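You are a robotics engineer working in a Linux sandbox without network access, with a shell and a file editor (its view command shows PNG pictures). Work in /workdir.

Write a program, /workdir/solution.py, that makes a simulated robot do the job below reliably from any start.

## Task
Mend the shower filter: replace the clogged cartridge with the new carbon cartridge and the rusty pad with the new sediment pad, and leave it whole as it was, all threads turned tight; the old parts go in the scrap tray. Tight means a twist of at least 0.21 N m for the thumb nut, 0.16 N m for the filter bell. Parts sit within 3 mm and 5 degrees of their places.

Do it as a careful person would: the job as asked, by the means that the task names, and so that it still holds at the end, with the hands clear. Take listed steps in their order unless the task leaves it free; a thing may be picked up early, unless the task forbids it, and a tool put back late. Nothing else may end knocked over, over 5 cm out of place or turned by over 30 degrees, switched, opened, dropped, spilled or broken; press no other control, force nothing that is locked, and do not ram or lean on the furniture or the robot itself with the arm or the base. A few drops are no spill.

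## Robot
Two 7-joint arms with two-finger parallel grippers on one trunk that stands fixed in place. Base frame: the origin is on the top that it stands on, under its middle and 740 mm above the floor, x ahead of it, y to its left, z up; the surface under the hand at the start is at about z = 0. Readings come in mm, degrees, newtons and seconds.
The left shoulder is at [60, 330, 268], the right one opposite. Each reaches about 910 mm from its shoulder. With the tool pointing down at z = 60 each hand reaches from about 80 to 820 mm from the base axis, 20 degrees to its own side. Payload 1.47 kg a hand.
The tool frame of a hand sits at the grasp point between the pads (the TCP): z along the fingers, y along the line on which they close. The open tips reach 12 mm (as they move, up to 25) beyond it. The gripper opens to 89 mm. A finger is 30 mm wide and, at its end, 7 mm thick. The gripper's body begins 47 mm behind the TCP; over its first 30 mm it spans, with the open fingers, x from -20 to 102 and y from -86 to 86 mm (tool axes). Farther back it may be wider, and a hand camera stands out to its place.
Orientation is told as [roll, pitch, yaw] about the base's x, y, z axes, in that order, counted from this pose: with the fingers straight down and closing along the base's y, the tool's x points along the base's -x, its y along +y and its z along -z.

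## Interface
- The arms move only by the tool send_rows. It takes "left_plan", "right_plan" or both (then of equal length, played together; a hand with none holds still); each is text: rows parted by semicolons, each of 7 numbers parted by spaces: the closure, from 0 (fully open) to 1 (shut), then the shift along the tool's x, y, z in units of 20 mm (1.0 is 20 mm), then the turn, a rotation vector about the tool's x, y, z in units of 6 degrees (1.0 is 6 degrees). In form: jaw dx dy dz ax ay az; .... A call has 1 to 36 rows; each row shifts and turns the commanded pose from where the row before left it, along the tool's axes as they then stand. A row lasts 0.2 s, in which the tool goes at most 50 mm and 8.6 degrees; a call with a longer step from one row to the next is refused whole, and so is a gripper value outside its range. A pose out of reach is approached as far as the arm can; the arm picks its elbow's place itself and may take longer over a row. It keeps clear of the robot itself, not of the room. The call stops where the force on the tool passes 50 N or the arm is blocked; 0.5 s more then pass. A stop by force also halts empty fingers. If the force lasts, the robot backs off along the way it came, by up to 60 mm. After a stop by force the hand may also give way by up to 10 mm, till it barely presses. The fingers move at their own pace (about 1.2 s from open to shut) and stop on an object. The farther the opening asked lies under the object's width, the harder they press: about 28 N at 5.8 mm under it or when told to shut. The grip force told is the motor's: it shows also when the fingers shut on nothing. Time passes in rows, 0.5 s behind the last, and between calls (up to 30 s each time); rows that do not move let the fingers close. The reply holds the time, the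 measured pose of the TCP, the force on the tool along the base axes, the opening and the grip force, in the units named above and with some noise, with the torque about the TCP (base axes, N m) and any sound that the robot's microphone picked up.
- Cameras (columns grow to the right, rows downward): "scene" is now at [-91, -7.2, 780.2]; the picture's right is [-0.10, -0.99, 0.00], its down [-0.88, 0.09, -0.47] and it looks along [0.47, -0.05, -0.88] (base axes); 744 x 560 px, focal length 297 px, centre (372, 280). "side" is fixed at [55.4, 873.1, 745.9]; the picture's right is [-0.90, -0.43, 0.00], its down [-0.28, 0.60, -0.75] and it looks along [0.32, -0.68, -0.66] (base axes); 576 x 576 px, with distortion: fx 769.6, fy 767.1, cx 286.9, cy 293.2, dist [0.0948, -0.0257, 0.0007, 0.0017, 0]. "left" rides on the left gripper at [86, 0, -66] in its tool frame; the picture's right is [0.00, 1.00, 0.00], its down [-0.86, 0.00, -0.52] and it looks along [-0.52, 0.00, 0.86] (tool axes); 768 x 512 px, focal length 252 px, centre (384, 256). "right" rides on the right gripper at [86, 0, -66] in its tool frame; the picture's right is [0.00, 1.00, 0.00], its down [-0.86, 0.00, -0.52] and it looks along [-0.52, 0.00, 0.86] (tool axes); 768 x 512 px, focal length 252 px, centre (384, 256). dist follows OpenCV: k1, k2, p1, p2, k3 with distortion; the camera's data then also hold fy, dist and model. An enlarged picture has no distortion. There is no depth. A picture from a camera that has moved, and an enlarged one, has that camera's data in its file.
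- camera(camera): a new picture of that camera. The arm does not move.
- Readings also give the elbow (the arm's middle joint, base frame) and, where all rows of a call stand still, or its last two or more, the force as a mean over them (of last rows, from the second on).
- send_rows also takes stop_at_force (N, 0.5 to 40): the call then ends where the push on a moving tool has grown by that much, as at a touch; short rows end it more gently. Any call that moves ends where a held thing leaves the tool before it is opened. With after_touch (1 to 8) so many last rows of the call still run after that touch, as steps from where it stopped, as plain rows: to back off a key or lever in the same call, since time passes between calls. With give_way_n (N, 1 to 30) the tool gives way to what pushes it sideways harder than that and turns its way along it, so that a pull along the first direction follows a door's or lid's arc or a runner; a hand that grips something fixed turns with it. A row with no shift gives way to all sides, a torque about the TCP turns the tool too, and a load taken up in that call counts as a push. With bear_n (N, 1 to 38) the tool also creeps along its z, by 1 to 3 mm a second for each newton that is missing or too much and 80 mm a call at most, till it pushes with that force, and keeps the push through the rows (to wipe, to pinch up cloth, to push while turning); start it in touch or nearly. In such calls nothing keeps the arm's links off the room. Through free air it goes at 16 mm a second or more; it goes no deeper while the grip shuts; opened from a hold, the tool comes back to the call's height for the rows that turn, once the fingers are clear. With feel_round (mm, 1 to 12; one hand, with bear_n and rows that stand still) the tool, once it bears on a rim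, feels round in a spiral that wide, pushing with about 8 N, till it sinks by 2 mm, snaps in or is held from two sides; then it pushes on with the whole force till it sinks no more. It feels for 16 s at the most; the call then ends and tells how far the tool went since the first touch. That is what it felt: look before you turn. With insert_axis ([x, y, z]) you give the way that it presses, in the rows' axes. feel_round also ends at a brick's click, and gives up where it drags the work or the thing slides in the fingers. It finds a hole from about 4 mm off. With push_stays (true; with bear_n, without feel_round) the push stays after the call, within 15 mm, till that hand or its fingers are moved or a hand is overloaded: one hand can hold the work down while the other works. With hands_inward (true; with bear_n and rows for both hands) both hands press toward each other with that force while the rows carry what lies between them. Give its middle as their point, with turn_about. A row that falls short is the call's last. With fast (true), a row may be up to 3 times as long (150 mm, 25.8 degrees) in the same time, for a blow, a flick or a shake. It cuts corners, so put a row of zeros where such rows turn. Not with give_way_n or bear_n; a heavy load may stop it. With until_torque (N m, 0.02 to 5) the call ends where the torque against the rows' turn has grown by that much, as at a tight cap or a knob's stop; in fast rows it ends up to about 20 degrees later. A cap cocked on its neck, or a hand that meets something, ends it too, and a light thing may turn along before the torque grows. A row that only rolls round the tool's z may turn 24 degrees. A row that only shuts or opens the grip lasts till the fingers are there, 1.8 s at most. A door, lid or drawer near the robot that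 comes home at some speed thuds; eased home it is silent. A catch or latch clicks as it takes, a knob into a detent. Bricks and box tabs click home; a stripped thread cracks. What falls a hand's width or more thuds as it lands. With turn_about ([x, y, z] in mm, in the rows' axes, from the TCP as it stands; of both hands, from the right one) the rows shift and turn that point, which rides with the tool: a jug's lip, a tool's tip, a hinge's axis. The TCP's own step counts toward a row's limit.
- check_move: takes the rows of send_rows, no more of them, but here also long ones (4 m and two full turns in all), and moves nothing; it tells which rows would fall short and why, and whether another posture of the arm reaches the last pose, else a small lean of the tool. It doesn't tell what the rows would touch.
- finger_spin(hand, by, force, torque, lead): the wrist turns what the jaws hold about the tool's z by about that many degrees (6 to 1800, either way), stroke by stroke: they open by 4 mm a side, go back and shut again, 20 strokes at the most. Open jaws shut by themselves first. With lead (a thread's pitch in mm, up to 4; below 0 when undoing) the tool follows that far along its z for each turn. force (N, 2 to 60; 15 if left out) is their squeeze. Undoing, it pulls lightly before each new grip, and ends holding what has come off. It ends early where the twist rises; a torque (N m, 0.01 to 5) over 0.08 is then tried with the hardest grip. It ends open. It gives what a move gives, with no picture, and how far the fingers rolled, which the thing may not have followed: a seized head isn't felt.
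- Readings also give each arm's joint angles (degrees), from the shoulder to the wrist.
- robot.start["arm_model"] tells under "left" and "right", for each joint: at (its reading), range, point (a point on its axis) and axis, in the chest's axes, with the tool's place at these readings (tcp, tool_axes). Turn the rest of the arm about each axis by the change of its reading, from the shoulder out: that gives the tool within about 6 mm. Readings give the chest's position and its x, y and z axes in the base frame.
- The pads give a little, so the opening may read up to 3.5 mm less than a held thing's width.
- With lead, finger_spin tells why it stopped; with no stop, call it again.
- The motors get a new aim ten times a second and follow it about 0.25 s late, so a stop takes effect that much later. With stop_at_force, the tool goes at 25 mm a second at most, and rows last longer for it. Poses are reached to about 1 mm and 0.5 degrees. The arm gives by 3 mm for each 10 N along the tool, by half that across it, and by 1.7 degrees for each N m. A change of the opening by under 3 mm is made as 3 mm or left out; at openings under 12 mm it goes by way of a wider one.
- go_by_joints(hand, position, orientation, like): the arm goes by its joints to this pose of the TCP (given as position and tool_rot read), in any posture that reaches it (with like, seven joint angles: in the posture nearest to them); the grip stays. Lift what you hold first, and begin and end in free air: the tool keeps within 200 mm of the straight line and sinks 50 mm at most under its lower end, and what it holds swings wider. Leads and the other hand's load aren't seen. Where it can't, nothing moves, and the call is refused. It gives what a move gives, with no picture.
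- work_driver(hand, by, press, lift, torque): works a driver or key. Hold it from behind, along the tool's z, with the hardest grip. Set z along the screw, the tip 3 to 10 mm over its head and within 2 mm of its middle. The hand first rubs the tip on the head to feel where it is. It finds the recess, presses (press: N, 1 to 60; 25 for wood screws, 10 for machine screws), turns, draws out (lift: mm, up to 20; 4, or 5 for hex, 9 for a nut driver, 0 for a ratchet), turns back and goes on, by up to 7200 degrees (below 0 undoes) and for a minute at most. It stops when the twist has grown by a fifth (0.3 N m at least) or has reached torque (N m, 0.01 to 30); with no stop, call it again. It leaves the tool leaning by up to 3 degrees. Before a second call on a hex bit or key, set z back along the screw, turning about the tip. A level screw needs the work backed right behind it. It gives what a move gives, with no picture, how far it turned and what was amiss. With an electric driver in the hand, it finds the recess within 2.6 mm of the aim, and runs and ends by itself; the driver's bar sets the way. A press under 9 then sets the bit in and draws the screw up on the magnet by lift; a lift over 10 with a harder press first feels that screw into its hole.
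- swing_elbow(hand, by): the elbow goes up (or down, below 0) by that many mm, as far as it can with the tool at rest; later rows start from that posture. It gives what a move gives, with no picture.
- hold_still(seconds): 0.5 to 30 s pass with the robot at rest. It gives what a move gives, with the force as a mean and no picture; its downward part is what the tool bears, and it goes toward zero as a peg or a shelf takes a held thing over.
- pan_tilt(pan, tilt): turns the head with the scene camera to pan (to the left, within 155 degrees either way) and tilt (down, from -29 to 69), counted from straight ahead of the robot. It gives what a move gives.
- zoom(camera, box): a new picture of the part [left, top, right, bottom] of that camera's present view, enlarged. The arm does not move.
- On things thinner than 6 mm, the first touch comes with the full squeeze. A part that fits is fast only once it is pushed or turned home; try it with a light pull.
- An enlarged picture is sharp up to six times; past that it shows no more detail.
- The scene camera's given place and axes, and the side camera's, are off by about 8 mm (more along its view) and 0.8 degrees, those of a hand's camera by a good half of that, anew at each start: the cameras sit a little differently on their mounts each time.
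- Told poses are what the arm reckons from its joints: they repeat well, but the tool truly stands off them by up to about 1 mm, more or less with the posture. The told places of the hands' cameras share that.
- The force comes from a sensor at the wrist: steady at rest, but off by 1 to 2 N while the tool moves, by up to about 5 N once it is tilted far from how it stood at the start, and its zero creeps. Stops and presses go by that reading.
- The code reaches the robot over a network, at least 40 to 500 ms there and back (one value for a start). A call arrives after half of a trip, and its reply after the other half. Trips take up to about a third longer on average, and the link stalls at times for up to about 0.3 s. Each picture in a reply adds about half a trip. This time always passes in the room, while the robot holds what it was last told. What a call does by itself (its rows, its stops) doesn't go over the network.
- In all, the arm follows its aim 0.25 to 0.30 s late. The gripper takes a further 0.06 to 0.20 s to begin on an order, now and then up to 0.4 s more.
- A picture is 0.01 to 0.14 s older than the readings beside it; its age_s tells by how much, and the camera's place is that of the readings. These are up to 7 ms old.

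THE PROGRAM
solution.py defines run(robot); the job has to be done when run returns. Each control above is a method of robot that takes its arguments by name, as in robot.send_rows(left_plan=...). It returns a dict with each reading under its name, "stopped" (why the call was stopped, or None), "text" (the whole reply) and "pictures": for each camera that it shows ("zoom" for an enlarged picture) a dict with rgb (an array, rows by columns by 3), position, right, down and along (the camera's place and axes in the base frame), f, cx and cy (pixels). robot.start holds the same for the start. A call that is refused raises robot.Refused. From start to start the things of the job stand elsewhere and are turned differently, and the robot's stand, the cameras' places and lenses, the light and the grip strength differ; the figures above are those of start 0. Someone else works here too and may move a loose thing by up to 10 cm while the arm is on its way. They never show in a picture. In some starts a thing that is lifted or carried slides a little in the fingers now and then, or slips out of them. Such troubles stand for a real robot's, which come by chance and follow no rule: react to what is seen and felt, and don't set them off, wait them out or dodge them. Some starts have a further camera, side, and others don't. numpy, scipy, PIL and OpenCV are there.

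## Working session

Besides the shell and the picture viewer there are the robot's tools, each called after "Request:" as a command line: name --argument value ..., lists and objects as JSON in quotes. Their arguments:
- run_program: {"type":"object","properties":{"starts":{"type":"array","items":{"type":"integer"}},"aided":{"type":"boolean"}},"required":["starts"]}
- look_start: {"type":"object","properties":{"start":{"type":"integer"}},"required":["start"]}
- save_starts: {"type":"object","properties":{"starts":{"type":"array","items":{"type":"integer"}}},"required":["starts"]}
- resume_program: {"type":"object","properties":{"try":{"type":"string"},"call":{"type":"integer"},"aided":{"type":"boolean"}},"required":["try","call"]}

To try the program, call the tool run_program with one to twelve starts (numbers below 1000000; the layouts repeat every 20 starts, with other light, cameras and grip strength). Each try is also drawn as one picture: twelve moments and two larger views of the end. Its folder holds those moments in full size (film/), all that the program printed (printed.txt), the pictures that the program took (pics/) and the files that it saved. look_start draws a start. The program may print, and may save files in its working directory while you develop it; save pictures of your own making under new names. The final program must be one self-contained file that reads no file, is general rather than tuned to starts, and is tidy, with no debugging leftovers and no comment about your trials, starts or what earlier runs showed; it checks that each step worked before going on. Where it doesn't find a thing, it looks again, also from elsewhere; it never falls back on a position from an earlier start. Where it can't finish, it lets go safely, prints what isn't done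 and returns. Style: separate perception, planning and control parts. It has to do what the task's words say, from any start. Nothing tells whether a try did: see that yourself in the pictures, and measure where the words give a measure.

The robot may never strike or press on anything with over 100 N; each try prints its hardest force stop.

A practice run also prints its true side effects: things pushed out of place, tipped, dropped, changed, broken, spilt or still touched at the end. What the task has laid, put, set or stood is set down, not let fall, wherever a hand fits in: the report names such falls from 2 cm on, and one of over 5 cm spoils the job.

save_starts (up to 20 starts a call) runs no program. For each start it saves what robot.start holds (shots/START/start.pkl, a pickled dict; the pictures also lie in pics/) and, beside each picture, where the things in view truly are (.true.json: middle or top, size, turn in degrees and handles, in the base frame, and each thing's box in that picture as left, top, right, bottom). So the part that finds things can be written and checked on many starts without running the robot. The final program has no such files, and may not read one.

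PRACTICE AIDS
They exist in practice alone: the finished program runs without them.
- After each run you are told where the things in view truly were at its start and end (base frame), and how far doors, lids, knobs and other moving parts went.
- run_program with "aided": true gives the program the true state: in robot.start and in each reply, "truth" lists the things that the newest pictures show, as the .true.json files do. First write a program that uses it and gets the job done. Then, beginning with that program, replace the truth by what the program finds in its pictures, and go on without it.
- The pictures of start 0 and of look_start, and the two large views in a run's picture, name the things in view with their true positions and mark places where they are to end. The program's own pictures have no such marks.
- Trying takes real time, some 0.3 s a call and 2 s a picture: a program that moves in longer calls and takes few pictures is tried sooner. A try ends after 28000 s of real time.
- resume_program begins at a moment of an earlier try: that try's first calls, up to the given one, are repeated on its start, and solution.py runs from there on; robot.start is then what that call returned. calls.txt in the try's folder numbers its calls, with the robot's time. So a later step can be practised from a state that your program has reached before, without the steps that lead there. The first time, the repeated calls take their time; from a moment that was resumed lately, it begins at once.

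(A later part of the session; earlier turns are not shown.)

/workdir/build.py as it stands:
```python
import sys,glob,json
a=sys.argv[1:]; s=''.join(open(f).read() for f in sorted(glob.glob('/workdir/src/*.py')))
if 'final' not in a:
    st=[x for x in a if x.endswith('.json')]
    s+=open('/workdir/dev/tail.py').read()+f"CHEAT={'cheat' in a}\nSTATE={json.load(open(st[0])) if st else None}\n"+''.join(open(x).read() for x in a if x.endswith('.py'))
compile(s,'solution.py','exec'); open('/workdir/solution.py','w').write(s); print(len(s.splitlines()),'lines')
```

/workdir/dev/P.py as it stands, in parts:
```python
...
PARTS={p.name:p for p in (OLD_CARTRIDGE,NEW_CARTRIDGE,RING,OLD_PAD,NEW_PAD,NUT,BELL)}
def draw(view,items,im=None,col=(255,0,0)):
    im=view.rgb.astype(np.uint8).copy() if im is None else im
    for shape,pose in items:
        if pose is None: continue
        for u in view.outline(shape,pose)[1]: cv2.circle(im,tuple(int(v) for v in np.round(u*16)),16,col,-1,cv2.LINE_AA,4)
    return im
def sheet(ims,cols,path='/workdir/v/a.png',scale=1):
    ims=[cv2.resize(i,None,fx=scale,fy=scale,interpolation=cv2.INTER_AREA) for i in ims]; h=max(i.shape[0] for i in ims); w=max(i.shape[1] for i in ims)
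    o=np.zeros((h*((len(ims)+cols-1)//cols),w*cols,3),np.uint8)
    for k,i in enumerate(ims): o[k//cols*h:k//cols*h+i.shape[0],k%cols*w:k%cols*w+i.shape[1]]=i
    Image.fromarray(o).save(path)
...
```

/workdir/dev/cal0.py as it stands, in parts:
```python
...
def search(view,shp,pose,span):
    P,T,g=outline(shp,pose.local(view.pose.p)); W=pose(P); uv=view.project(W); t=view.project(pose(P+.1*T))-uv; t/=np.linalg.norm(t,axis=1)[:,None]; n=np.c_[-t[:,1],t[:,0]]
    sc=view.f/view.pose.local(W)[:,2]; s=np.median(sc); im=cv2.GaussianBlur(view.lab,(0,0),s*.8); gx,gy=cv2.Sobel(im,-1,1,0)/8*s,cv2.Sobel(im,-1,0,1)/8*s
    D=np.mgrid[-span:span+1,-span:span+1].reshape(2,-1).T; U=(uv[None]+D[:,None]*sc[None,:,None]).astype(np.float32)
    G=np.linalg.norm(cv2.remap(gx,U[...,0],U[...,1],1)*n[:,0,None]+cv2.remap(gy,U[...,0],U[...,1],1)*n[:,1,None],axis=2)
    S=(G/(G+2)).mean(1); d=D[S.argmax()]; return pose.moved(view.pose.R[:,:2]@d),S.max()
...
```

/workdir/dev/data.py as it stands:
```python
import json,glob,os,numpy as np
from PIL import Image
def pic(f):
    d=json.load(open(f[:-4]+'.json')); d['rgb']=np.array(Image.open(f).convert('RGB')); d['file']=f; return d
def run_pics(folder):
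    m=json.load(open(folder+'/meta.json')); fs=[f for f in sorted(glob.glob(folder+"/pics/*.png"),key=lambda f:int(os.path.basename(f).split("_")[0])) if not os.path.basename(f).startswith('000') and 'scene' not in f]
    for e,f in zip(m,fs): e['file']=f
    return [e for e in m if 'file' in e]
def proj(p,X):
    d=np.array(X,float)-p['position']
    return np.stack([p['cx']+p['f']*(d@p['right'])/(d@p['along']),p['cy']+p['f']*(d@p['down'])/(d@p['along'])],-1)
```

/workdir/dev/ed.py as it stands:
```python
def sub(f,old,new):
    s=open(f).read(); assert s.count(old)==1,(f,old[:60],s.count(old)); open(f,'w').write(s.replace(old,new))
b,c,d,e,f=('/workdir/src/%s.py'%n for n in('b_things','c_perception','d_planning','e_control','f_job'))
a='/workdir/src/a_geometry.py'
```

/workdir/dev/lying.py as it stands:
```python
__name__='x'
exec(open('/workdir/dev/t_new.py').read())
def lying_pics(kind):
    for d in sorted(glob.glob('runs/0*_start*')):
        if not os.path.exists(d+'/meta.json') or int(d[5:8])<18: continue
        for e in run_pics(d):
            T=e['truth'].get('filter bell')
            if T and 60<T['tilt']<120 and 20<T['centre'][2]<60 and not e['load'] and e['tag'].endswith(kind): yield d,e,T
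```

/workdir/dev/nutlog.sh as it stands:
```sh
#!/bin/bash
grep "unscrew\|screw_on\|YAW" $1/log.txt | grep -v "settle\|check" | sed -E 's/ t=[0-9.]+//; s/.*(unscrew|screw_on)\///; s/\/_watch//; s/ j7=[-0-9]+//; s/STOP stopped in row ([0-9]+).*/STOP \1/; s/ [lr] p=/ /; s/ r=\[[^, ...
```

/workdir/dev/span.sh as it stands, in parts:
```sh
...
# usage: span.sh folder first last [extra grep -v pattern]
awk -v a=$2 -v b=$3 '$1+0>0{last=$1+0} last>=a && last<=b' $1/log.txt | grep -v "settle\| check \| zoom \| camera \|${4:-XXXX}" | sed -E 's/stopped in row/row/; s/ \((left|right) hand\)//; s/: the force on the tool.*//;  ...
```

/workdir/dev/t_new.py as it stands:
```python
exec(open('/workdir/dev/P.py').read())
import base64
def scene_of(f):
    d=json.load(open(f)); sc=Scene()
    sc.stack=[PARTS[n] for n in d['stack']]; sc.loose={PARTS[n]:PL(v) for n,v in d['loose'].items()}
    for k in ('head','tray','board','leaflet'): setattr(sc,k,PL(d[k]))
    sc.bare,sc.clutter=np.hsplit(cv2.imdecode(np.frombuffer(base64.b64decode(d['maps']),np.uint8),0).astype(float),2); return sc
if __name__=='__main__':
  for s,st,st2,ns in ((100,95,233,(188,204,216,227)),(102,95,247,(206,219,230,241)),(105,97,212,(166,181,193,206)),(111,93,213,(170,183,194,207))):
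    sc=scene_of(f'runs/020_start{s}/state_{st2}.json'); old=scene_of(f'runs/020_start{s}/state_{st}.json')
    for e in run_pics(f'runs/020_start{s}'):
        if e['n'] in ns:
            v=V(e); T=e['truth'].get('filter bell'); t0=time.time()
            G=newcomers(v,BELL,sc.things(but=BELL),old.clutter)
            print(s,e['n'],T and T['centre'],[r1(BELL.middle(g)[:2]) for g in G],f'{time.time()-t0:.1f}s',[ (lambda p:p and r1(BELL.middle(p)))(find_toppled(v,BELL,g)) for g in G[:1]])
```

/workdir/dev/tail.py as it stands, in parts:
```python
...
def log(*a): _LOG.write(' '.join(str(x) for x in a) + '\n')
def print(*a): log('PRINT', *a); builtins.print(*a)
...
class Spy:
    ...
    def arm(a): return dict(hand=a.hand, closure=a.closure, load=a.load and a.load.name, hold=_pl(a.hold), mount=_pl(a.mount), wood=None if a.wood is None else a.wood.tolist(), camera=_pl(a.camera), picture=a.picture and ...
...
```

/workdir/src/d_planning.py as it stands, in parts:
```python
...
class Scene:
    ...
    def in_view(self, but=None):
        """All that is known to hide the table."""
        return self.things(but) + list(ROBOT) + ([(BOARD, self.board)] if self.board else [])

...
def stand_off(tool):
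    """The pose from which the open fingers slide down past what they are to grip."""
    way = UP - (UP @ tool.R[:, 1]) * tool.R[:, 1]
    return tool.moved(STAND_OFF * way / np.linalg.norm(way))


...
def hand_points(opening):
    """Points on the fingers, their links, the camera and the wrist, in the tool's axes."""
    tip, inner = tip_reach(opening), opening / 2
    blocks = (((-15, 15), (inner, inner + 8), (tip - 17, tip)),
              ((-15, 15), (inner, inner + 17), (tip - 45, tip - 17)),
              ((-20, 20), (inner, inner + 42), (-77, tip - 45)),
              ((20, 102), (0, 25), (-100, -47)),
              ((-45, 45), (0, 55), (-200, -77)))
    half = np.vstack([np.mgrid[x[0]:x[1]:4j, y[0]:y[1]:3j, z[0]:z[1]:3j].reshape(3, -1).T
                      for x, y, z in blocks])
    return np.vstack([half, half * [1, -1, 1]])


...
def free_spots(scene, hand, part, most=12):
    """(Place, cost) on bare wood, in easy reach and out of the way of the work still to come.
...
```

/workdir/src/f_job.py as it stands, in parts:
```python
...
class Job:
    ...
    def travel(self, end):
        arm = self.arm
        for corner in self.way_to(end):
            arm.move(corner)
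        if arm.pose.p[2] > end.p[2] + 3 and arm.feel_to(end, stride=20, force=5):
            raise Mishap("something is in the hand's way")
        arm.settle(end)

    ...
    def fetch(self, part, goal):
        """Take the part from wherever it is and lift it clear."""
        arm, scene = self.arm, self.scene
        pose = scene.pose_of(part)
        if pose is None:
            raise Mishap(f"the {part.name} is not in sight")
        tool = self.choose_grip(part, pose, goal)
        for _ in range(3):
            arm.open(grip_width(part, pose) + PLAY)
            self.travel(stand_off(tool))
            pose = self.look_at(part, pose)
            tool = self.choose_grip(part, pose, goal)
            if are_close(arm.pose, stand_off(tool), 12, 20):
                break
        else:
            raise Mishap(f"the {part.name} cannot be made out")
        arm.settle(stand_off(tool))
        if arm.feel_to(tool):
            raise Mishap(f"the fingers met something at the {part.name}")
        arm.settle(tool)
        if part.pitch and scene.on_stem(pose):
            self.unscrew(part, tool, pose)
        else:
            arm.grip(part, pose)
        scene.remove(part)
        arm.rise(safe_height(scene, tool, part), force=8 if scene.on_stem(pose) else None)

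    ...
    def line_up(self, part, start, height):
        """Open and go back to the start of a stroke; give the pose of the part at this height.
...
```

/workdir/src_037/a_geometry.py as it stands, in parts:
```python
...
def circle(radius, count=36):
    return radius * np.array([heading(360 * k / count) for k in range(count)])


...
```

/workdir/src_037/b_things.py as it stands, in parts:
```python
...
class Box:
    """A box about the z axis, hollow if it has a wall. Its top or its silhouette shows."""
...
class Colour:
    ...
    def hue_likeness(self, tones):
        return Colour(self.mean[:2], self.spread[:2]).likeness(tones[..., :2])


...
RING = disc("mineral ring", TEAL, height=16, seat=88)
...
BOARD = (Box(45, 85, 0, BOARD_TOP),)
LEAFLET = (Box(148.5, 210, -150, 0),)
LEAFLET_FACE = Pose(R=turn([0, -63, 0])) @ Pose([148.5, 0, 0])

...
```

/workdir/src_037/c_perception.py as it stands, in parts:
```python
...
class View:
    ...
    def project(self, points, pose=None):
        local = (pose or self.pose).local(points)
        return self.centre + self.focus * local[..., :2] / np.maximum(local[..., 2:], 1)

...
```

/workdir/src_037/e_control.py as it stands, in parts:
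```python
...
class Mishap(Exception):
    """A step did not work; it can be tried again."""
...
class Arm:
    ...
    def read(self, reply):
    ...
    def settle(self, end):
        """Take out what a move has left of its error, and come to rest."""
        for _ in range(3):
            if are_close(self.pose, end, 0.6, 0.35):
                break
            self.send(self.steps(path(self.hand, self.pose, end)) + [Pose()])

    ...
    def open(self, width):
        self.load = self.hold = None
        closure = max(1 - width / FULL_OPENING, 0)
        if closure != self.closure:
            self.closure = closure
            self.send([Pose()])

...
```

```bash
cd /workdir; python - <<'E'
exec(open('dev/ed.py').read())
sub(f,'''        else:
            raise Mishap(f"the {part.name} cannot be made out")
        arm.settle(stand_off(tool))
''','''        else:
            self.travel(stand_off(tool))
        arm.settle(stand_off(tool))
''')
E
grep -n "camera" runs/038_start192/log.txt | tr '\n' ' '; cat > dev/t_map.py <<'E'
exec(open('/workdir/dev/lying.py').read())
d,st,n=sys.argv[1],sys.argv[2],int(sys.argv[3]); sc=scene_of(f'{d}/state_{st}.json'); e=[e for e in run_pics(d) if e['n']==n][0]; v=V(e)
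im=draw(v,sc.in_view()); 
for p,c in free_spots(sc,'left',RING): cv2.circle(im,tuple(int(x) for x in v.project(p)),4,(0,0,255),1)
cv2.circle(im,tuple(int(x) for x in v.project(np.array(eval(sys.argv[4]),float))),9,(0,160,0),2)
sheet([im],1)
E
python dev/t_map.py runs/038_start192 283 $(grep " camera recover" runs/038_start192/log.txt | head -1 | cut -d' ' -f1) "[430,-8,32]"
```

```text
7:8 camera begin/survey/calibrate/look 44:51 camera begin/survey/look 235:243 camera recover/survey/look 313:315 camera recover/survey/look 660:656 camera survey/look 
```

View /workdir/v/a.png

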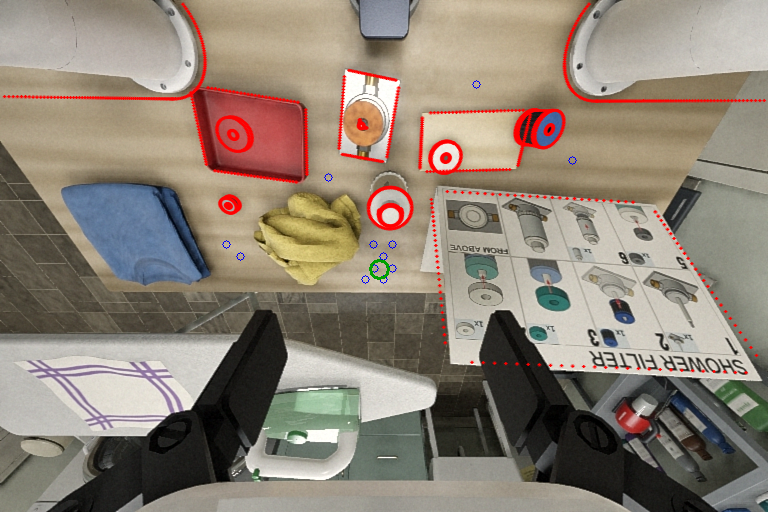

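```bash
cd /workdir; python - <<'E'
exec(open('dev/ed.py').read())
sub(b,'''LEAFLET = (Box(148.5, 210, -150, 0),)
''','''LEAFLET = (Box(148.5, 228, -150, 0),)    # with a margin, as its place is known only roughly
''')
sub(d,'''((-45, 45), (0, 55), (-200, -77)))''','''((-45, 45), (0, 55), (-240, -77)))''')
E
python build.py; python -c "import solution"
```

```text
1931 lines
```

Request:
run_program --starts '[204,205,212,202,188,189,190,191]' --aided true

```text
start 204: the program ran to its end; ended at 679 s after 551 calls; force stops 0; side effects: none; picture: runs/042_start204/film.png
truly, at the start (base frame, mm): filter head middle [145.0, -22.0, 64.0], turned -72.0 degrees; new carbon cartridge middle [250.0, 227.0, 26.0], turned -108.0 degrees; mineral ring middle [145.0, -22.0, 96.0], turned -72.0 degrees; new sediment pad middle [174.0, 147.0, 14.0], turned -97.0 degrees; thumb nut middle [145.0, -22.0, 123.0], turned -72.0 degrees; filter bell middle [145.0, -22.0, 102.0], turned -72.0 degrees; clogged cartridge middle [145.0, -22.0, 67.0], turned -72.0 degrees; rusty pad middle [145.0, -22.0, 110.0], turned -72.0 degrees; scrap top [201.0, -207.0, 4.0], turned -92.0 degrees; folded blue t-shirt middle [367.0, -425.0, 31.0], turned -89.0 degrees; folded blue t-shirt middle [377.0, -420.0, 10.0], turned -91.0 degrees; yellow t-shirt middle [370.0, -96.0, 28.0], its own corners (two of the hem, then the upper outer ends) [[307.0, -78.0, 2.0], [336.0, -165.0, 2.0], [366.0, -192.0, 1.0], [326.0, -14.0, 1.0]], the middle of its top edge [470.0, -117.0, 2.0], 20% lying open; iron heat dial middle [720.0, -125.0, 218.0], turned to 0.0 degrees (shut 0.0, open 270.0); scrap tray middle [201.0, -207.0, 15.0], turned -92.0 degrees; iron middle [720.0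, -140.0, 215.0], turned 90.0 degrees
truly, at the end (base frame, mm): filter head middle [145.0, -22.0, 64.0], turned -72.0 degrees; new carbon cartridge middle [145.0, -23.0, 67.0], turned -67.0 degrees; mineral ring middle [146.0, -23.0, 96.0], turned -137.0 degrees; new sediment pad middle [201.0, 181.0, 14.0], turned -100.0 degrees; thumb nut middle [330.0, -259.0, 7.0], turned 143.0 degrees; filter bell middle [239.0, 41.0, 66.0], turned -122.0 degrees; clogged cartridge middle [204.0, -173.0, 25.0], turned -52.0 degrees; rusty pad middle [201.0, -244.0, 10.0], turned -54.0 degrees; scrap top [201.0, -207.0, 4.0], turned -92.0 degrees; spares board middle [194.0, 185.0, 4.0], turned -86.0 degrees; shower filter leaflet middle [405.0, 340.0, 133.0], turned -94.0 degrees; yellow t-shirt middle [370.0, -96.0, 28.0], its own corners (two of the hem, then the upper outer ends) [[307.0, -78.0, 2.0], [336.0, -165.0, 2.0], [366.0, -192.0, 1.0], [326.0, -14.0, 1.0]], the middle of its top edge [470.0, -117.0, 2.0], 20% lying open
truly, parts that move: iron heat dial turns from 0 (shut) to 270 (open) degrees: 0 at the start, 0 to 0 on the way, 0 at the end; pink mailer front wall turns from 90 (shut) to 0 (open) degrees: 0 at the start, 0 to 0 on the way, 0 at the end
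Trouble: the fingers missed the new sediment pad.
Trouble: the new sediment pad is not where it was expected.
Trouble: the new sediment pad is not where it was expected.
Trouble: the new sediment pad is not where it was expected.
Trouble: the new sediment pad is not where it was expected.
Trouble: the new sediment pad is not where it was expected.
Trouble: the new sediment pad is not where it was expected.
Giving up: the new sediment pad is not where it was expected.
Not done: the new sediment pad is to go on the filter.
Not done: the thumb nut is to go on the filter.
Not done: the filter bell is to go on the filter.

start 205: the program ran to its end; ended at 1019 s after 642 calls; force stops 0; side effects: none; picture: runs/042_start205/film.png
truly, at the start (base frame, mm): filter head middle [251.0, 65.0, 64.0], turned -114.0 degrees; new carbon cartridge middle [232.0, 337.0, 26.0], turned -101.0 degrees; mineral ring middle [251.0, 65.0, 96.0], turned -114.0 degrees; new sediment pad middle [238.0, 215.0, 14.0], turned 119.0 degrees; filter bell middle [251.0, 65.0, 102.0], turned -114.0 degrees; clogged cartridge middle [251.0, 65.0, 67.0], turned -114.0 degrees; rusty pad middle [251.0, 65.0, 110.0], turned -114.0 degrees; scrap top [282.0, -156.0, 4.0], turned -86.0 degrees; shower filter leaflet middle [515.0, 311.0, 133.0], turned -92.0 degrees; yellow t-shirt middle [470.0, -46.0, 28.0], its own corners (two of the hem, then the upper outer ends) [[407.0, -28.0, 2.0], [436.0, -115.0, 2.0], [466.0, -142.0, 1.0], [426.0, 36.0, 1.0]], the middle of its top edge [570.0, -67.0, 2.0], 20% lying open; scrap tray middle [282.0, -156.0, 15.0], turned -86.0 degrees; spares board middle [284.0, 260.0, 4.0], turned -97.0 degrees; folded blue t-shirt middle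 [467.0, -375.0, 31.0], turned -89.0 degrees; folded blue t-shirt middle [477.0, -370.0, 10.0], turned -91.0 degrees
truly, at the end (base frame, mm): filter head middle [250.0, 65.0, 64.0], turned -118.0 degrees; new carbon cartridge middle [250.0, 64.0, 67.0], turned -84.0 degrees; mineral ring middle [250.0, 65.0, 96.0], turned -160.0 degrees; new sediment pad middle [251.0, 65.0, 110.0], turned 97.0 degrees; thumb nut middle [250.0, 65.0, 123.0], turned -96.0 degrees; filter bell middle [250.0, 65.0, 102.0], turned -59.0 degrees; clogged cartridge middle [279.0, -123.0, 25.0], turned -134.0 degrees; rusty pad middle [283.0, -193.0, 10.0], turned -175.0 degrees; scrap top [282.0, -156.0, 4.0], turned -86.0 degrees; scrap tray middle [282.0, -156.0, 15.0], turned -86.0 degrees
truly, parts that move: iron heat dial turns from 0 (shut) to 270 (open) degrees: 0 at the start, 0 to 0 on the way, 0 at the end
The filter is mended and the old parts are in the scrap tray.

start 212: the program ran to its end; ended at 1045 s after 863 calls; force stops 0; side effects: none; picture: runs/042_start212/film.png
truly, at the start (base frame, mm): filter head middle [161.0, -35.0, 64.0], turned -76.0 degrees; new carbon cartridge middle [167.0, 240.0, 27.0], turned 35.0 degrees; mineral ring middle [161.0, -35.0, 96.0], turned -76.0 degrees; new sediment pad middle [213.0, 104.0, 14.0], turned -130.0 degrees; thumb nut middle [161.0, -35.0, 123.0], turned -76.0 degrees; filter bell middle [161.0, -35.0, 102.0], turned -76.0 degrees; clogged cartridge middle [161.0, -35.0, 67.0], turned -76.0 degrees; rusty pad middle [161.0, -35.0, 110.0], turned -76.0 degrees; scrap top [184.0, -208.0, 4.0], turned -98.0 degrees; iron heat dial middle [720.0, -175.0, 218.0], turned to 0.0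 degrees (shut 0.0, open 270.0); folded blue t-shirt middle [367.0, -475.0, 31.0], turned -89.0 degrees; iron middle [720.0, -190.0, 215.0], turned 90.0 degrees; folded blue t-shirt middle [377.0, -471.0, 10.0], turned -91.0 degrees; yellow t-shirt middle [370.0, -146.0, 28.0], its own corners (two of the hem, then the upper outer ends) [[307.0, -128.0, 2.0], [336.0, -215.0, 2.0], [366.0, -242.0, 1.0], [326.0, -64.0, 1.0]], the middle of its top edge [470.0, -167.0, 2.0], 20% lying open; shower filter leaflet middle [376.0, 299.0, 133.0], turned -95.0 degrees; spares board middle [190.0, 147.0, 4.0], turned -88.0 degrees
truly, at the end (base frame, mm): filter head middle [160.0, -35.0, 64.0], turned -79.0 degrees; new carbon cartridge middle [160.0, -35.0, 67.0], turned 113.0 degrees; mineral ring middle [161.0, -34.0, 96.0], turned 81.0 degrees; new sediment pad middle [161.0, -34.0, 110.0], turned 166.0 degrees; thumb nut middle [160.0, -35.0, 123.0], turned 85.0 degrees; filter bell middle [160.0, -35.0, 102.0], turned -5.0 degrees; clogged cartridge middle [188.0, -171.0, 25.0], turned -154.0 degrees; rusty pad middle [180.0, -241.0, 10.0], turned -78.0 degrees; scrap top [184.0, -208.0, 4.0], turned -98.0 degrees; spares board middle [189.0, 147.0, 4.0], turned -88.0 degrees; yellow t-shirt middle [370.0, -146.0, 28.0], its own corners (two of the hem, then the upper outer ends) [[307.0, -128.0, 2.0], [336.0, -215.0, 2.0], [366.0, -242.0, 1.0], [326.0, -64.0, 1.0]], the middle of its top edge [470.0, -167.0, 2.0], 20% lying open; scrap tray middle [184.0, -208.0, 15.0], turned -98.0 degrees
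truly, parts that move: iron heat dial turns from 0 (shut) to 270 (open) degrees: 0 at the start, 0 to 0 on the way, 0 at the end
Trouble: something is under the mineral ring.
Trouble: the left arm cannot bring the new carbon cartridge on the filter.
The filter is mended and the old parts are in the scrap tray.

start 202: the program ran to its end; ended at 1151 s after 648 calls; force stops 0; side effects: none; picture: runs/042_start202/film.png
truly, at the start (base frame, mm): filter head middle [171.0, -7.0, 64.0], turned -84.0 degrees; new carbon cartridge middle [188.0, 243.0, 26.0], turned -21.0 degrees; mineral ring middle [171.0, -7.0, 96.0], turned -84.0 degrees; new sediment pad middle [283.0, 197.0, 14.0], turned 128.0 degrees; thumb nut middle [171.0, -7.0, 123.0], turned -84.0 degrees; filter bell middle [171.0, -7.0, 102.0], turned -84.0 degrees; clogged cartridge middle [171.0, -7.0, 67.0], turned -84.0 degrees; rusty pad middle [171.0, -7.0, 110.0], turned -84.0 degrees; scrap top [232.0, -168.0, 4.0], turned -90.0 degrees; folded blue t-shirt middle [417.0, -425.0, 31.0], turned -89.0 degrees; yellow t-shirt middle [420.0, -96.0, 28.0], its own corners (two of the hem, then the upper outer ends) [[357.0, -78.0, 2.0], [386.0, -165.0, 2.0], [416.0, -192.0, 1.0], [376.0, -14.0, 1.0]], the middle of its top edge [520.0, -117.0, 2.0], 20% lying open; folded blue t-shirt middle [427.0, -420.0, 10.0], turned -91.0 degrees; scrap tray middle [232.0, -168.0, 15.0], turned -90.0 degrees; shower filter leaflet middle [455.0, 247.0, 133.0], turned -90.0 degrees; iron heat dial middle [770.0, -125.0, 218.0], turned to 0.0 degrees (shut 0.0, open 270.0); spares board middle [245.0, 209.0, 4.0], turned -94.0 degrees
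truly, at the end (base frame, mm): filter head middle [172.0, -8.0, 64.0], turned -83.0 degrees; new carbon cartridge middle [171.0, -7.0, 67.0], turned -59.0 degrees; mineral ring middle [172.0, -8.0, 96.0], turned -49.0 degrees; new sediment pad middle [172.0, -7.0, 110.0], turned 85.0 degrees; thumb nut middle [172.0, -8.0, 123.0], turned -99.0 degrees; filter bell middle [172.0, -8.0, 102.0], turned -10.0 degrees; clogged cartridge middle [234.0, -202.0, 25.0], turned -123.0 degrees; rusty pad middle [231.0, -134.0, 10.0], turned -64.0 degrees; scrap top [232.0, -168.0, 4.0], turned -90.0 degrees; scrap tray middle [232.0, -168.0, 15.0], turned -90.0 degrees; yellow t-shirt middle [420.0, -96.0, 28.0], its own corners (two of the hem, then the upper outer ends) [[357.0, -78.0, 2.0], [386.0, -165.0, 2.0], [416.0, -192.0, 1.0], [376.0, -14.0, 1.0]], the middle of its top edge [520.0, -117.0, 2.0], 20% lying open; spares board middle [245.0, 209.0, 4.0], turned -94.0 degrees
truly, parts that move: iron heat dial turns from 0 (shut) to 270 (open) degrees: 0 at the start, 0 to 0 on the way, 0 at the end
The filter is mended and the old parts are in the scrap tray.

start 188: the program ran to its end; ended at 1139 s after 657 calls; force stops 0; side effects: none; picture: runs/042_start188/film.png
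truly, at the start (base frame, mm): filter head middle [180.0, -46.0, 64.0], turned -126.0 degrees; new carbon cartridge middle [332.0, 227.0, 21.0], turned 13.0 degrees; mineral ring middle [180.0, -46.0, 96.0], turned -126.0 degrees; new sediment pad middle [293.0, 54.0, 14.0], turned 173.0 degrees; thumb nut middle [180.0, -46.0, 123.0], turned -126.0 degrees; filter bell middle [180.0, -46.0, 102.0], turned -126.0 degrees; clogged cartridge middle [180.0, -46.0, 67.0], turned -126.0 degrees; rusty pad middle [180.0, -46.0, 110.0], turned -126.0 degrees; scrap top [297.0, -234.0, 4.0], turned -83.0 degrees; yellow t-shirt middle [470.0, -146.0, 28.0], its own corners (two of the hem, then the upper outer ends) [[407.0, -128.0, 2.0], [436.0, -215.0, 2.0], [466.0, -242.0, 1.0], [426.0, -64.0, 1.0]], the middle of its top edge [570.0, -167.0, 2.0], 20% lying open; spares board middle [267.0, 133.0, 4.0], turned -82.0 degrees; folded blue t-shirt middle [467.0, -475.0, 31.0], turned -89.0 degrees; shower filter leaflet middle [514.0, 275.0, 133.0], turned -91.0 degrees; folded blue t-shirt middle [477.0, -470.0, 10.0], turned -91.0 degrees; scrap tray middle [297.0, -234.0, 15.0], turned -83.0 degrees
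truly, at the end (base frame, mm): filter head middle [179.0, -46.0, 64.0], turned -125.0 degrees; new carbon cartridge middle [179.0, -46.0, 67.0], turned -25.0 degrees; mineral ring middle [179.0, -46.0, 96.0], turned -125.0 degrees; new sediment pad middle [178.0, -46.0, 110.0], turned 150.0 degrees; thumb nut middle [179.0, -46.0, 123.0], turned -149.0 degrees; filter bell middle [179.0, -46.0, 102.0], turned -33.0 degrees; clogged cartridge middle [293.0, -201.0, 25.0], turned -126.0 degrees; rusty pad middle [301.0, -268.0, 10.0], turned -167.0 degrees; scrap top [297.0, -234.0, 4.0], turned -83.0 degrees; spares board middle [267.0, 133.0, 4.0], turned -82.0 degrees
The filter is mended and the old parts are in the scrap tray.

start 189: the program ran to its end; ended at 909 s after 738 calls; force stops 0; side effects: none; picture: runs/042_start189/film.png
truly, at the start (base frame, mm): filter head middle [230.0, 128.0, 64.0], turned -101.0 degrees; new carbon cartridge middle [256.0, 328.0, 29.0], turned 29.0 degrees; mineral ring middle [230.0, 128.0, 96.0], turned -101.0 degrees; new sediment pad middle [334.0, 214.0, 13.0], turned 102.0 degrees; thumb nut middle [230.0, 128.0, 123.0], turned -101.0 degrees; filter bell middle [230.0, 128.0, 102.0], turned -101.0 degrees; clogged cartridge middle [230.0, 128.0, 67.0], turned -101.0 degrees; rusty pad middle [230.0, 128.0, 110.0], turned -101.0 degrees; scrap top [288.0, -78.0, 4.0], turned -102.0 degrees; shower filter leaflet middle [497.0, 330.0, 133.0], turned -88.0 degrees; yellow t-shirt middle [470.0, 4.0, 28.0], its own corners (two of the hem, then the upper outer ends) [[407.0, 22.0, 2.0], [436.0, -65.0, 2.0], [466.0, -92.0, 1.0], [426.0, 86.0, 1.0]], the middle of its top edge [570.0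, -17.0, 2.0], 20% lying open; spares board middle [290.0, 295.0, 4.0], turned -90.0 degrees; scrap tray middle [288.0, -78.0, 15.0], turned -102.0 degrees
truly, at the end (base frame, mm): filter head middle [230.0, 126.0, 64.0], turned -104.0 degrees; new carbon cartridge middle [229.0, 127.0, 67.0], turned -12.0 degrees; mineral ring middle [229.0, 126.0, 96.0], turned -86.0 degrees; new sediment pad middle [230.0, 126.0, 110.0], turned 81.0 degrees; thumb nut middle [230.0, 126.0, 123.0], turned -51.0 degrees; filter bell middle [230.0, 126.0, 102.0], turned -70.0 degrees; clogged cartridge middle [298.0, -38.0, 25.0], turned -163.0 degrees; rusty pad middle [281.0, -113.0, 10.0], turned -164.0 degrees; scrap top [288.0, -78.0, 4.0], turned -102.0 degrees; scrap tray middle [288.0, -78.0, 15.0], turned -102.0 degrees; yellow t-shirt middle [470.0, 4.0, 28.0], its own corners (two of the hem, then the upper outer ends) [[407.0, 22.0, 2.0], [436.0, -65.0, 2.0], [466.0, -92.0, 1.0], [426.0, 86.0, 1.0]], the middle of its top edge [570.0, -17.0, 2.0], 20% lying open
truly, parts that move: pink mailer right inner wall turns from 90 (shut) to 0 (open) degrees: 0 at the start, 0 to 0 on the way, 0 at the end; pink mailer right wall top turns from 90 (shut) to 0 (open) degrees: 0 at the start, 0 to 0 on the way, 0 at the end; pink mailer right outer wall turns from 90 (shut) to 0 (open) degrees: -0 at the start, -0 to -0 on the way, -0 at the end
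The filter is mended and the old parts are in the scrap tray.

start 190: the program ran to its end; ended at 1222 s after 675 calls; force stops 0; side effects: none; picture: runs/042_start190/film.png
truly, at the start (base frame, mm): filter head middle [165.0, -15.0, 64.0], turned -65.0 degrees; new carbon cartridge middle [252.0, 279.0, 29.0], turned -113.0 degrees; mineral ring middle [165.0, -15.0, 96.0], turned -65.0 degrees; new sediment pad middle [299.0, 184.0, 13.0], turned 112.0 degrees; thumb nut middle [165.0, -15.0, 123.0], turned -65.0 degrees; filter bell middle [165.0, -15.0, 102.0], turned -65.0 degrees; clogged cartridge middle [165.0, -15.0, 67.0], turned -65.0 degrees; rusty pad middle [165.0, -15.0, 110.0], turned -65.0 degrees; scrap top [239.0, -189.0, 4.0], turned -86.0 degrees; folded blue t-shirt middle [417.0, -425.0, 31.0], turned -89.0 degrees; folded blue t-shirt middle [427.0, -420.0, 10.0], turned -91.0 degrees; scrap tray middle [239.0, -189.0, 15.0], turned -86.0 degrees; yellow t-shirt middle [420.0, -96.0, 28.0], its own corners (two of the hem, then the upper outer ends) [[357.0, -78.0, 2.0], [386.0, -165.0, 2.0], [416.0, -192.0, 1.0], [376.0, -14.0, 1.0]], the middle of its top edge [520.0, -117.0, 2.0], 20% lying open; shower filter leaflet middle [446.0, 330.0, 133.0], turned -89.0 degrees; spares board middle [248.0, 196.0, 4.0], turned -86.0 degrees
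truly, at the end (base frame, mm): filter head middle [166.0, -15.0, 64.0], turned -68.0 degrees; new carbon cartridge middle [167.0, -15.0, 67.0], turned -176.0 degrees; mineral ring middle [166.0, -15.0, 96.0], turned -126.0 degrees; new sediment pad middle [166.0, -15.0, 110.0], turned 175.0 degrees; thumb nut middle [166.0, -15.0, 123.0], turned -37.0 degrees; filter bell middle [166.0, -15.0, 102.0], turned -21.0 degrees; clogged cartridge middle [241.0, -224.0, 25.0], turned -62.0 degrees; rusty pad middle [237.0, -154.0, 10.0], turned -45.0 degrees; scrap top [239.0, -189.0, 4.0], turned -86.0 degrees; yellow t-shirt middle [420.0, -96.0, 28.0], its own corners (two of the hem, then the upper outer ends) [[357.0, -78.0, 2.0], [386.0, -165.0, 2.0], [416.0, -192.0, 1.0], [376.0, -14.0, 1.0]], the middle of its top edge [520.0, -117.0, 2.0], 20% lying open; scrap tray middle [239.0, -189.0, 15.0], turned -86.0 degrees; spares board middle [248.0, 196.0, 4.0], turned -86.0 degrees
truly, parts that move: iron heat dial turns from 0 (shut) to 270 (open) degrees: 0 at the start, 0 to 0 on the way, 0 at the end; pink mailer right front ear turns from 90 (shut) to 0 (open) degrees: -0 at the start, -0 to -0 on the way, -0 at the end; pink mailer front wall turns from 90 (shut) to 0 (open) degrees: 0 at the start, 0 to 0 on the way, 0 at the end; pink mailer left front ear turns from 90 (shut) to 0 (open) degrees: -0 at the start, -0 to -0 on the way, -0 at the end
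The filter is mended and the old parts are in the scrap tray.

start 191: the program ran to its end; ended at 934 s after 730 calls; force stops 0; side effects: none; picture: runs/042_start191/film.png
truly, at the start (base frame, mm): filter head middle [179.0, 179.0, 64.0], turned -116.0 degrees; new carbon cartridge middle [240.0, 452.0, 29.0], turned 90.0 degrees; mineral ring middle [179.0, 179.0, 96.0], turned -116.0 degrees; new sediment pad middle [321.0, 321.0, 11.0], turned 162.0 degrees; thumb nut middle [179.0, 179.0, 123.0], turned -116.0 degrees; filter bell middle [179.0, 179.0, 102.0], turned -116.0 degrees; clogged cartridge middle [179.0, 179.0, 67.0], turned -116.0 degrees; rusty pad middle [179.0, 179.0, 110.0], turned -116.0 degrees; scrap top [296.0, 8.0, 4.0], turned -89.0 degrees; yellow t-shirt middle [470.0, 104.0, 28.0], its own corners (two of the hem, then the upper outer ends) [[407.0, 122.0, 2.0], [436.0, 35.0, 2.0], [466.0, 8.0, 1.0], [426.0, 186.0, 1.0]], the middle of its top edge [570.0, 83.0, 2.0], 20% lying open; scrap tray middle [296.0, 8.0, 15.0], turned -89.0 degrees; shower filter leaflet middle [501.0, 540.0, 133.0], turned -90.0 degrees; folded blue t-shirt middle [467.0, -225.0, 31.0], turned -89.0 degrees; spares board middle [263.0, 391.0, 4.0], turned -89.0 degrees; folded blue t-shirt middle [477.0, -220.0, 10.0], turned -91.0 degrees
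truly, at the end (base frame, mm): filter head middle [179.0, 176.0, 64.0], turned -123.0 degrees; new carbon cartridge middle [179.0, 176.0, 67.0], turned -1.0 degrees; mineral ring middle [180.0, 176.0, 96.0], turned -117.0 degrees; new sediment pad middle [179.0, 176.0, 110.0], turned 115.0 degrees; thumb nut middle [179.0, 176.0, 123.0], turned -118.0 degrees; filter bell middle [179.0, 176.0, 102.0], turned -59.0 degrees; clogged cartridge middle [297.0, 41.0, 25.0], turned -140.0 degrees; rusty pad middle [296.0, -26.0, 10.0], turned -138.0 degrees; scrap top [296.0, 8.0, 4.0], turned -89.0 degrees; scrap tray middle [296.0, 8.0, 15.0], turned -89.0 degrees
The filter is mended and the old parts are in the scrap tray.
```

```bash
cd /workdir
n=$(grep -n "missed the new" runs/042_start204/log.txt | head -1 | cut -d: -f1); sed -n $((n-7)),$((n+62))p runs/042_start204/log.txt | grep -v "settle\| zoom \| check \|PART \(filter\|rusty\|clog\|thumb\)\|TRAY\|BOARD\|FINDHEAD\|survey/\(open\|visit\|look t\)" | sed -E 's/ [0-9.]+s$//; s/fetch\///; s/ j7=[-0-9]+//; s/ t=[0-9.]+//; s/ freez.*col/ col/; s/new sediment //; s/ Tyaw.*//' | cut -c1-150 | head -36
```

```text
   PART pad ok sup 0.99 foot [174.8,145.3,7.6] col [-0.09,0.13,0.14] err [0.8,-1.7,-0.4] Ttilt 0
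392 feel_to l p=[175.0,145.3,31.8] r=[0.2,0.0,75.1] F=[0.0,-0.1,0.6] Tz=-0.01 w=66.6/0  
394 grip l p=[175.0,145.4,33.1] r=[-0.1,0.0,74.9] F=[-0.2,-0.4,0.0] Tz=-0.01 w=38.8/0  
PRINT Trouble: the fingers missed the pad.
395 recover/get_clear/rise/feel_to l p=[174.4,146.4,177.9] r=[-0.2,0.0,75.0] F=[0.2,-0.3,0.3] Tz=-0.02 w=38.8/0  
403 camera recover/survey/look
   PART pad NONE sup 0.13 foot [179.3,135.7,7.5] col [-0.05,0.03,0.23] err [-22.1,-44.0,-0.6] Ttilt 0
   TOPPLED pad ok sup 0.73 mid [160.0,118.1,24.5] axis [-0.99,-0.08,-0.07] err [-41.0,-62.9,10.5] Ttilt 0
==== pad -> on the filter (call 409)
416 open l p=[219.9,-0.4,399.3] r=[-0.1,0.3,0.0] F=[-0.2,0.0,0.2] Tz=-0.01 w=66.6/0  
417 travel/move l p=[160.2,119.1,179.5] r=[-0.2,-4.3,4.3] F=[0.2,0.1,0.4] Tz=-0.02 w=66.6/0  
418 travel/feel_to l p=[157.6,118.6,87.9] r=[-0.1,-4.2,4.3] F=[-0.1,0.0,0.1] Tz=-0.02 w=66.6/0  
   PART pad NONE sup 0.28 foot [154.8,124.5,31.8] col [-0.02,-0.03,-0.12] err [-52.2,-57.0,17.3] Ttilt 0
   TOPPLED pad NONE sup 0.51 mid [145.4,123.2,24.1] axis [0.92,0.09,0.37] err [-55.6,-57.8,10.1] Ttilt 0
PRINT Trouble: the pad is not where it was expected.
423 recover/get_clear/rise/feel_to l p=[157.5,118.2,181.2] r=[-0.1,-4.0,4.6] F=[-0.3,0.2,0.1] Tz=-0.02 w=66.6/0  
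429 camera recover/survey/look
   PART pad ok sup 0.73 foot [165.9,118.9,24.7] col [-0.04,0.03,0.26] err [-41.1,-62.5,10.3] Ttilt 0
==== pad -> on the filter (call 435)
```

```bash
cd /workdir; cat > dev/t_riv.py <<'E'
exec(open('/workdir/dev/P.py').read())
import re,collections
T=collections.defaultdict(list); F=collections.defaultdict(list); TT=collections.defaultdict(list); TF=collections.defaultdict(list)
for f in sorted(glob.glob('runs/0[1234]*/log.txt')):
    for l in open(f):
        m=re.search(r'PART (.*?) ok sup (\S+) foot (\S+) .* tilt (\S+) col (\S+) err (\S+) Ttilt (\d+)(.*)',l)
        if m and 'old' not in m[8]:
            p=PARTS[m[1]]; own=float(p.colour.hue_likeness(np.array(eval(m[5])))); e=np.linalg.norm(eval(m[6]))
            if e<8 and float(m[2])<=0.85 and float(m[4])<40: T[m[1]].append(round(own,2))
            if e>15 and int(f[5:8])>30: F[m[1]].append((float(m[2]),round(own,2)))
        m=re.search(r'TOPPLED (.*?) ok sup (\S+) .* err (\S+) Ttilt (\d+)(.*)',l)
        if m and 'old' not in m[5]: (TT if np.linalg.norm(eval(m[3]))<12 else TF)[m[1]].append(float(m[2]))
for k in PARTS: print(k[:12],'weak true own',len(T[k]),sorted(T[k])[:5],'false',sorted(set(F[k]))[:6],'| toppled true',len(TT[k]),sorted(TT[k])[:6],'false',sorted(TF[k])[-6:])
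E
python dev/t_riv.py | cut -c1-260; n=$(grep -n "under the mineral" runs/042_start212/log.txt | head -1 | cut -d: -f1); sed -n $((n-6)),$((n))p runs/042_start212/log.txt | grep -v "zoom" | cut -c1-140
```

```text
clogged cart weak true own 85 [0.41, 0.43, 0.45, 0.49, 0.59] false [] | toppled true 0 [] false []
new carbon c weak true own 7 [0.62, 0.92, 0.94, 0.95, 0.97] false [] | toppled true 8 [0.77, 0.82, 0.83, 0.85, 0.92, 0.97] false []
mineral ring weak true own 1 [0.23] false [(0.78, 0.08), (0.81, 0.09), (0.82, 0.09)] | toppled true 2 [0.79, 0.95] false [0.83]
rusty pad weak true own 5 [0.85, 0.93, 0.94, 0.95, 0.96] false [] | toppled true 0 [] false []
new sediment weak true own 2 [0.79, 0.8] false [(0.67, 0.43), (0.71, 0.48), (0.72, 0.07), (0.73, 0.1), (0.74, 0.07), (0.91, 0.04)] | toppled true 2 [0.77, 0.79] false [0.73, 0.74, 0.75, 0.78]
thumb nut weak true own 23 [0.46, 0.51, 0.6, 0.66, 0.68] false [(0.6, 0.8), (0.61, 0.36), (0.67, 0.43), (0.95, 0.94)] | toppled true 1 [0.84] false [0.75]
filter bell weak true own 171 [0.11, 0.33, 0.41, 0.41, 0.41] false [] | toppled true 28 [0.72, 0.74, 0.76, 0.76, 0.76, 0.79] false [0.78]
295 deliver/carry/travel/settle t=391.3 l p=[398.8,0.4,179.3] r=[0.0,0.0,94.9] F=[0.5,-0.3,-0.5] Tz=-0.03 j7=-20 w=49.3/25  
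   PART mineral ring ok sup 0.96 foot [399.2,0.6,153.9] freez 153.6 freetilt 0.6 tilt 0.0 col [-0.68,0.08,-0.68] err [1.2,0.6,-1.1] Ttilt 0 
297 deliver/set_down/lower/feel_to t=398.2 l p=[404.5,-10.0,57.3] r=[-1.1,1.5,94.8] F=[0.7,-0.3,-0.6] Tz=-0.03 j7=-10 w=49.3/25 STOP stopped
   PART mineral ring ok sup 0.96 foot [405.9,-9.8,31.7] freez 31.5 freetilt 0.6 tilt 1.9 col [-0.66,0.08,-0.77] err [0.7,0.4,-0.3] Ttilt 2 T
PRINT Trouble: something is under the mineral ring.
```

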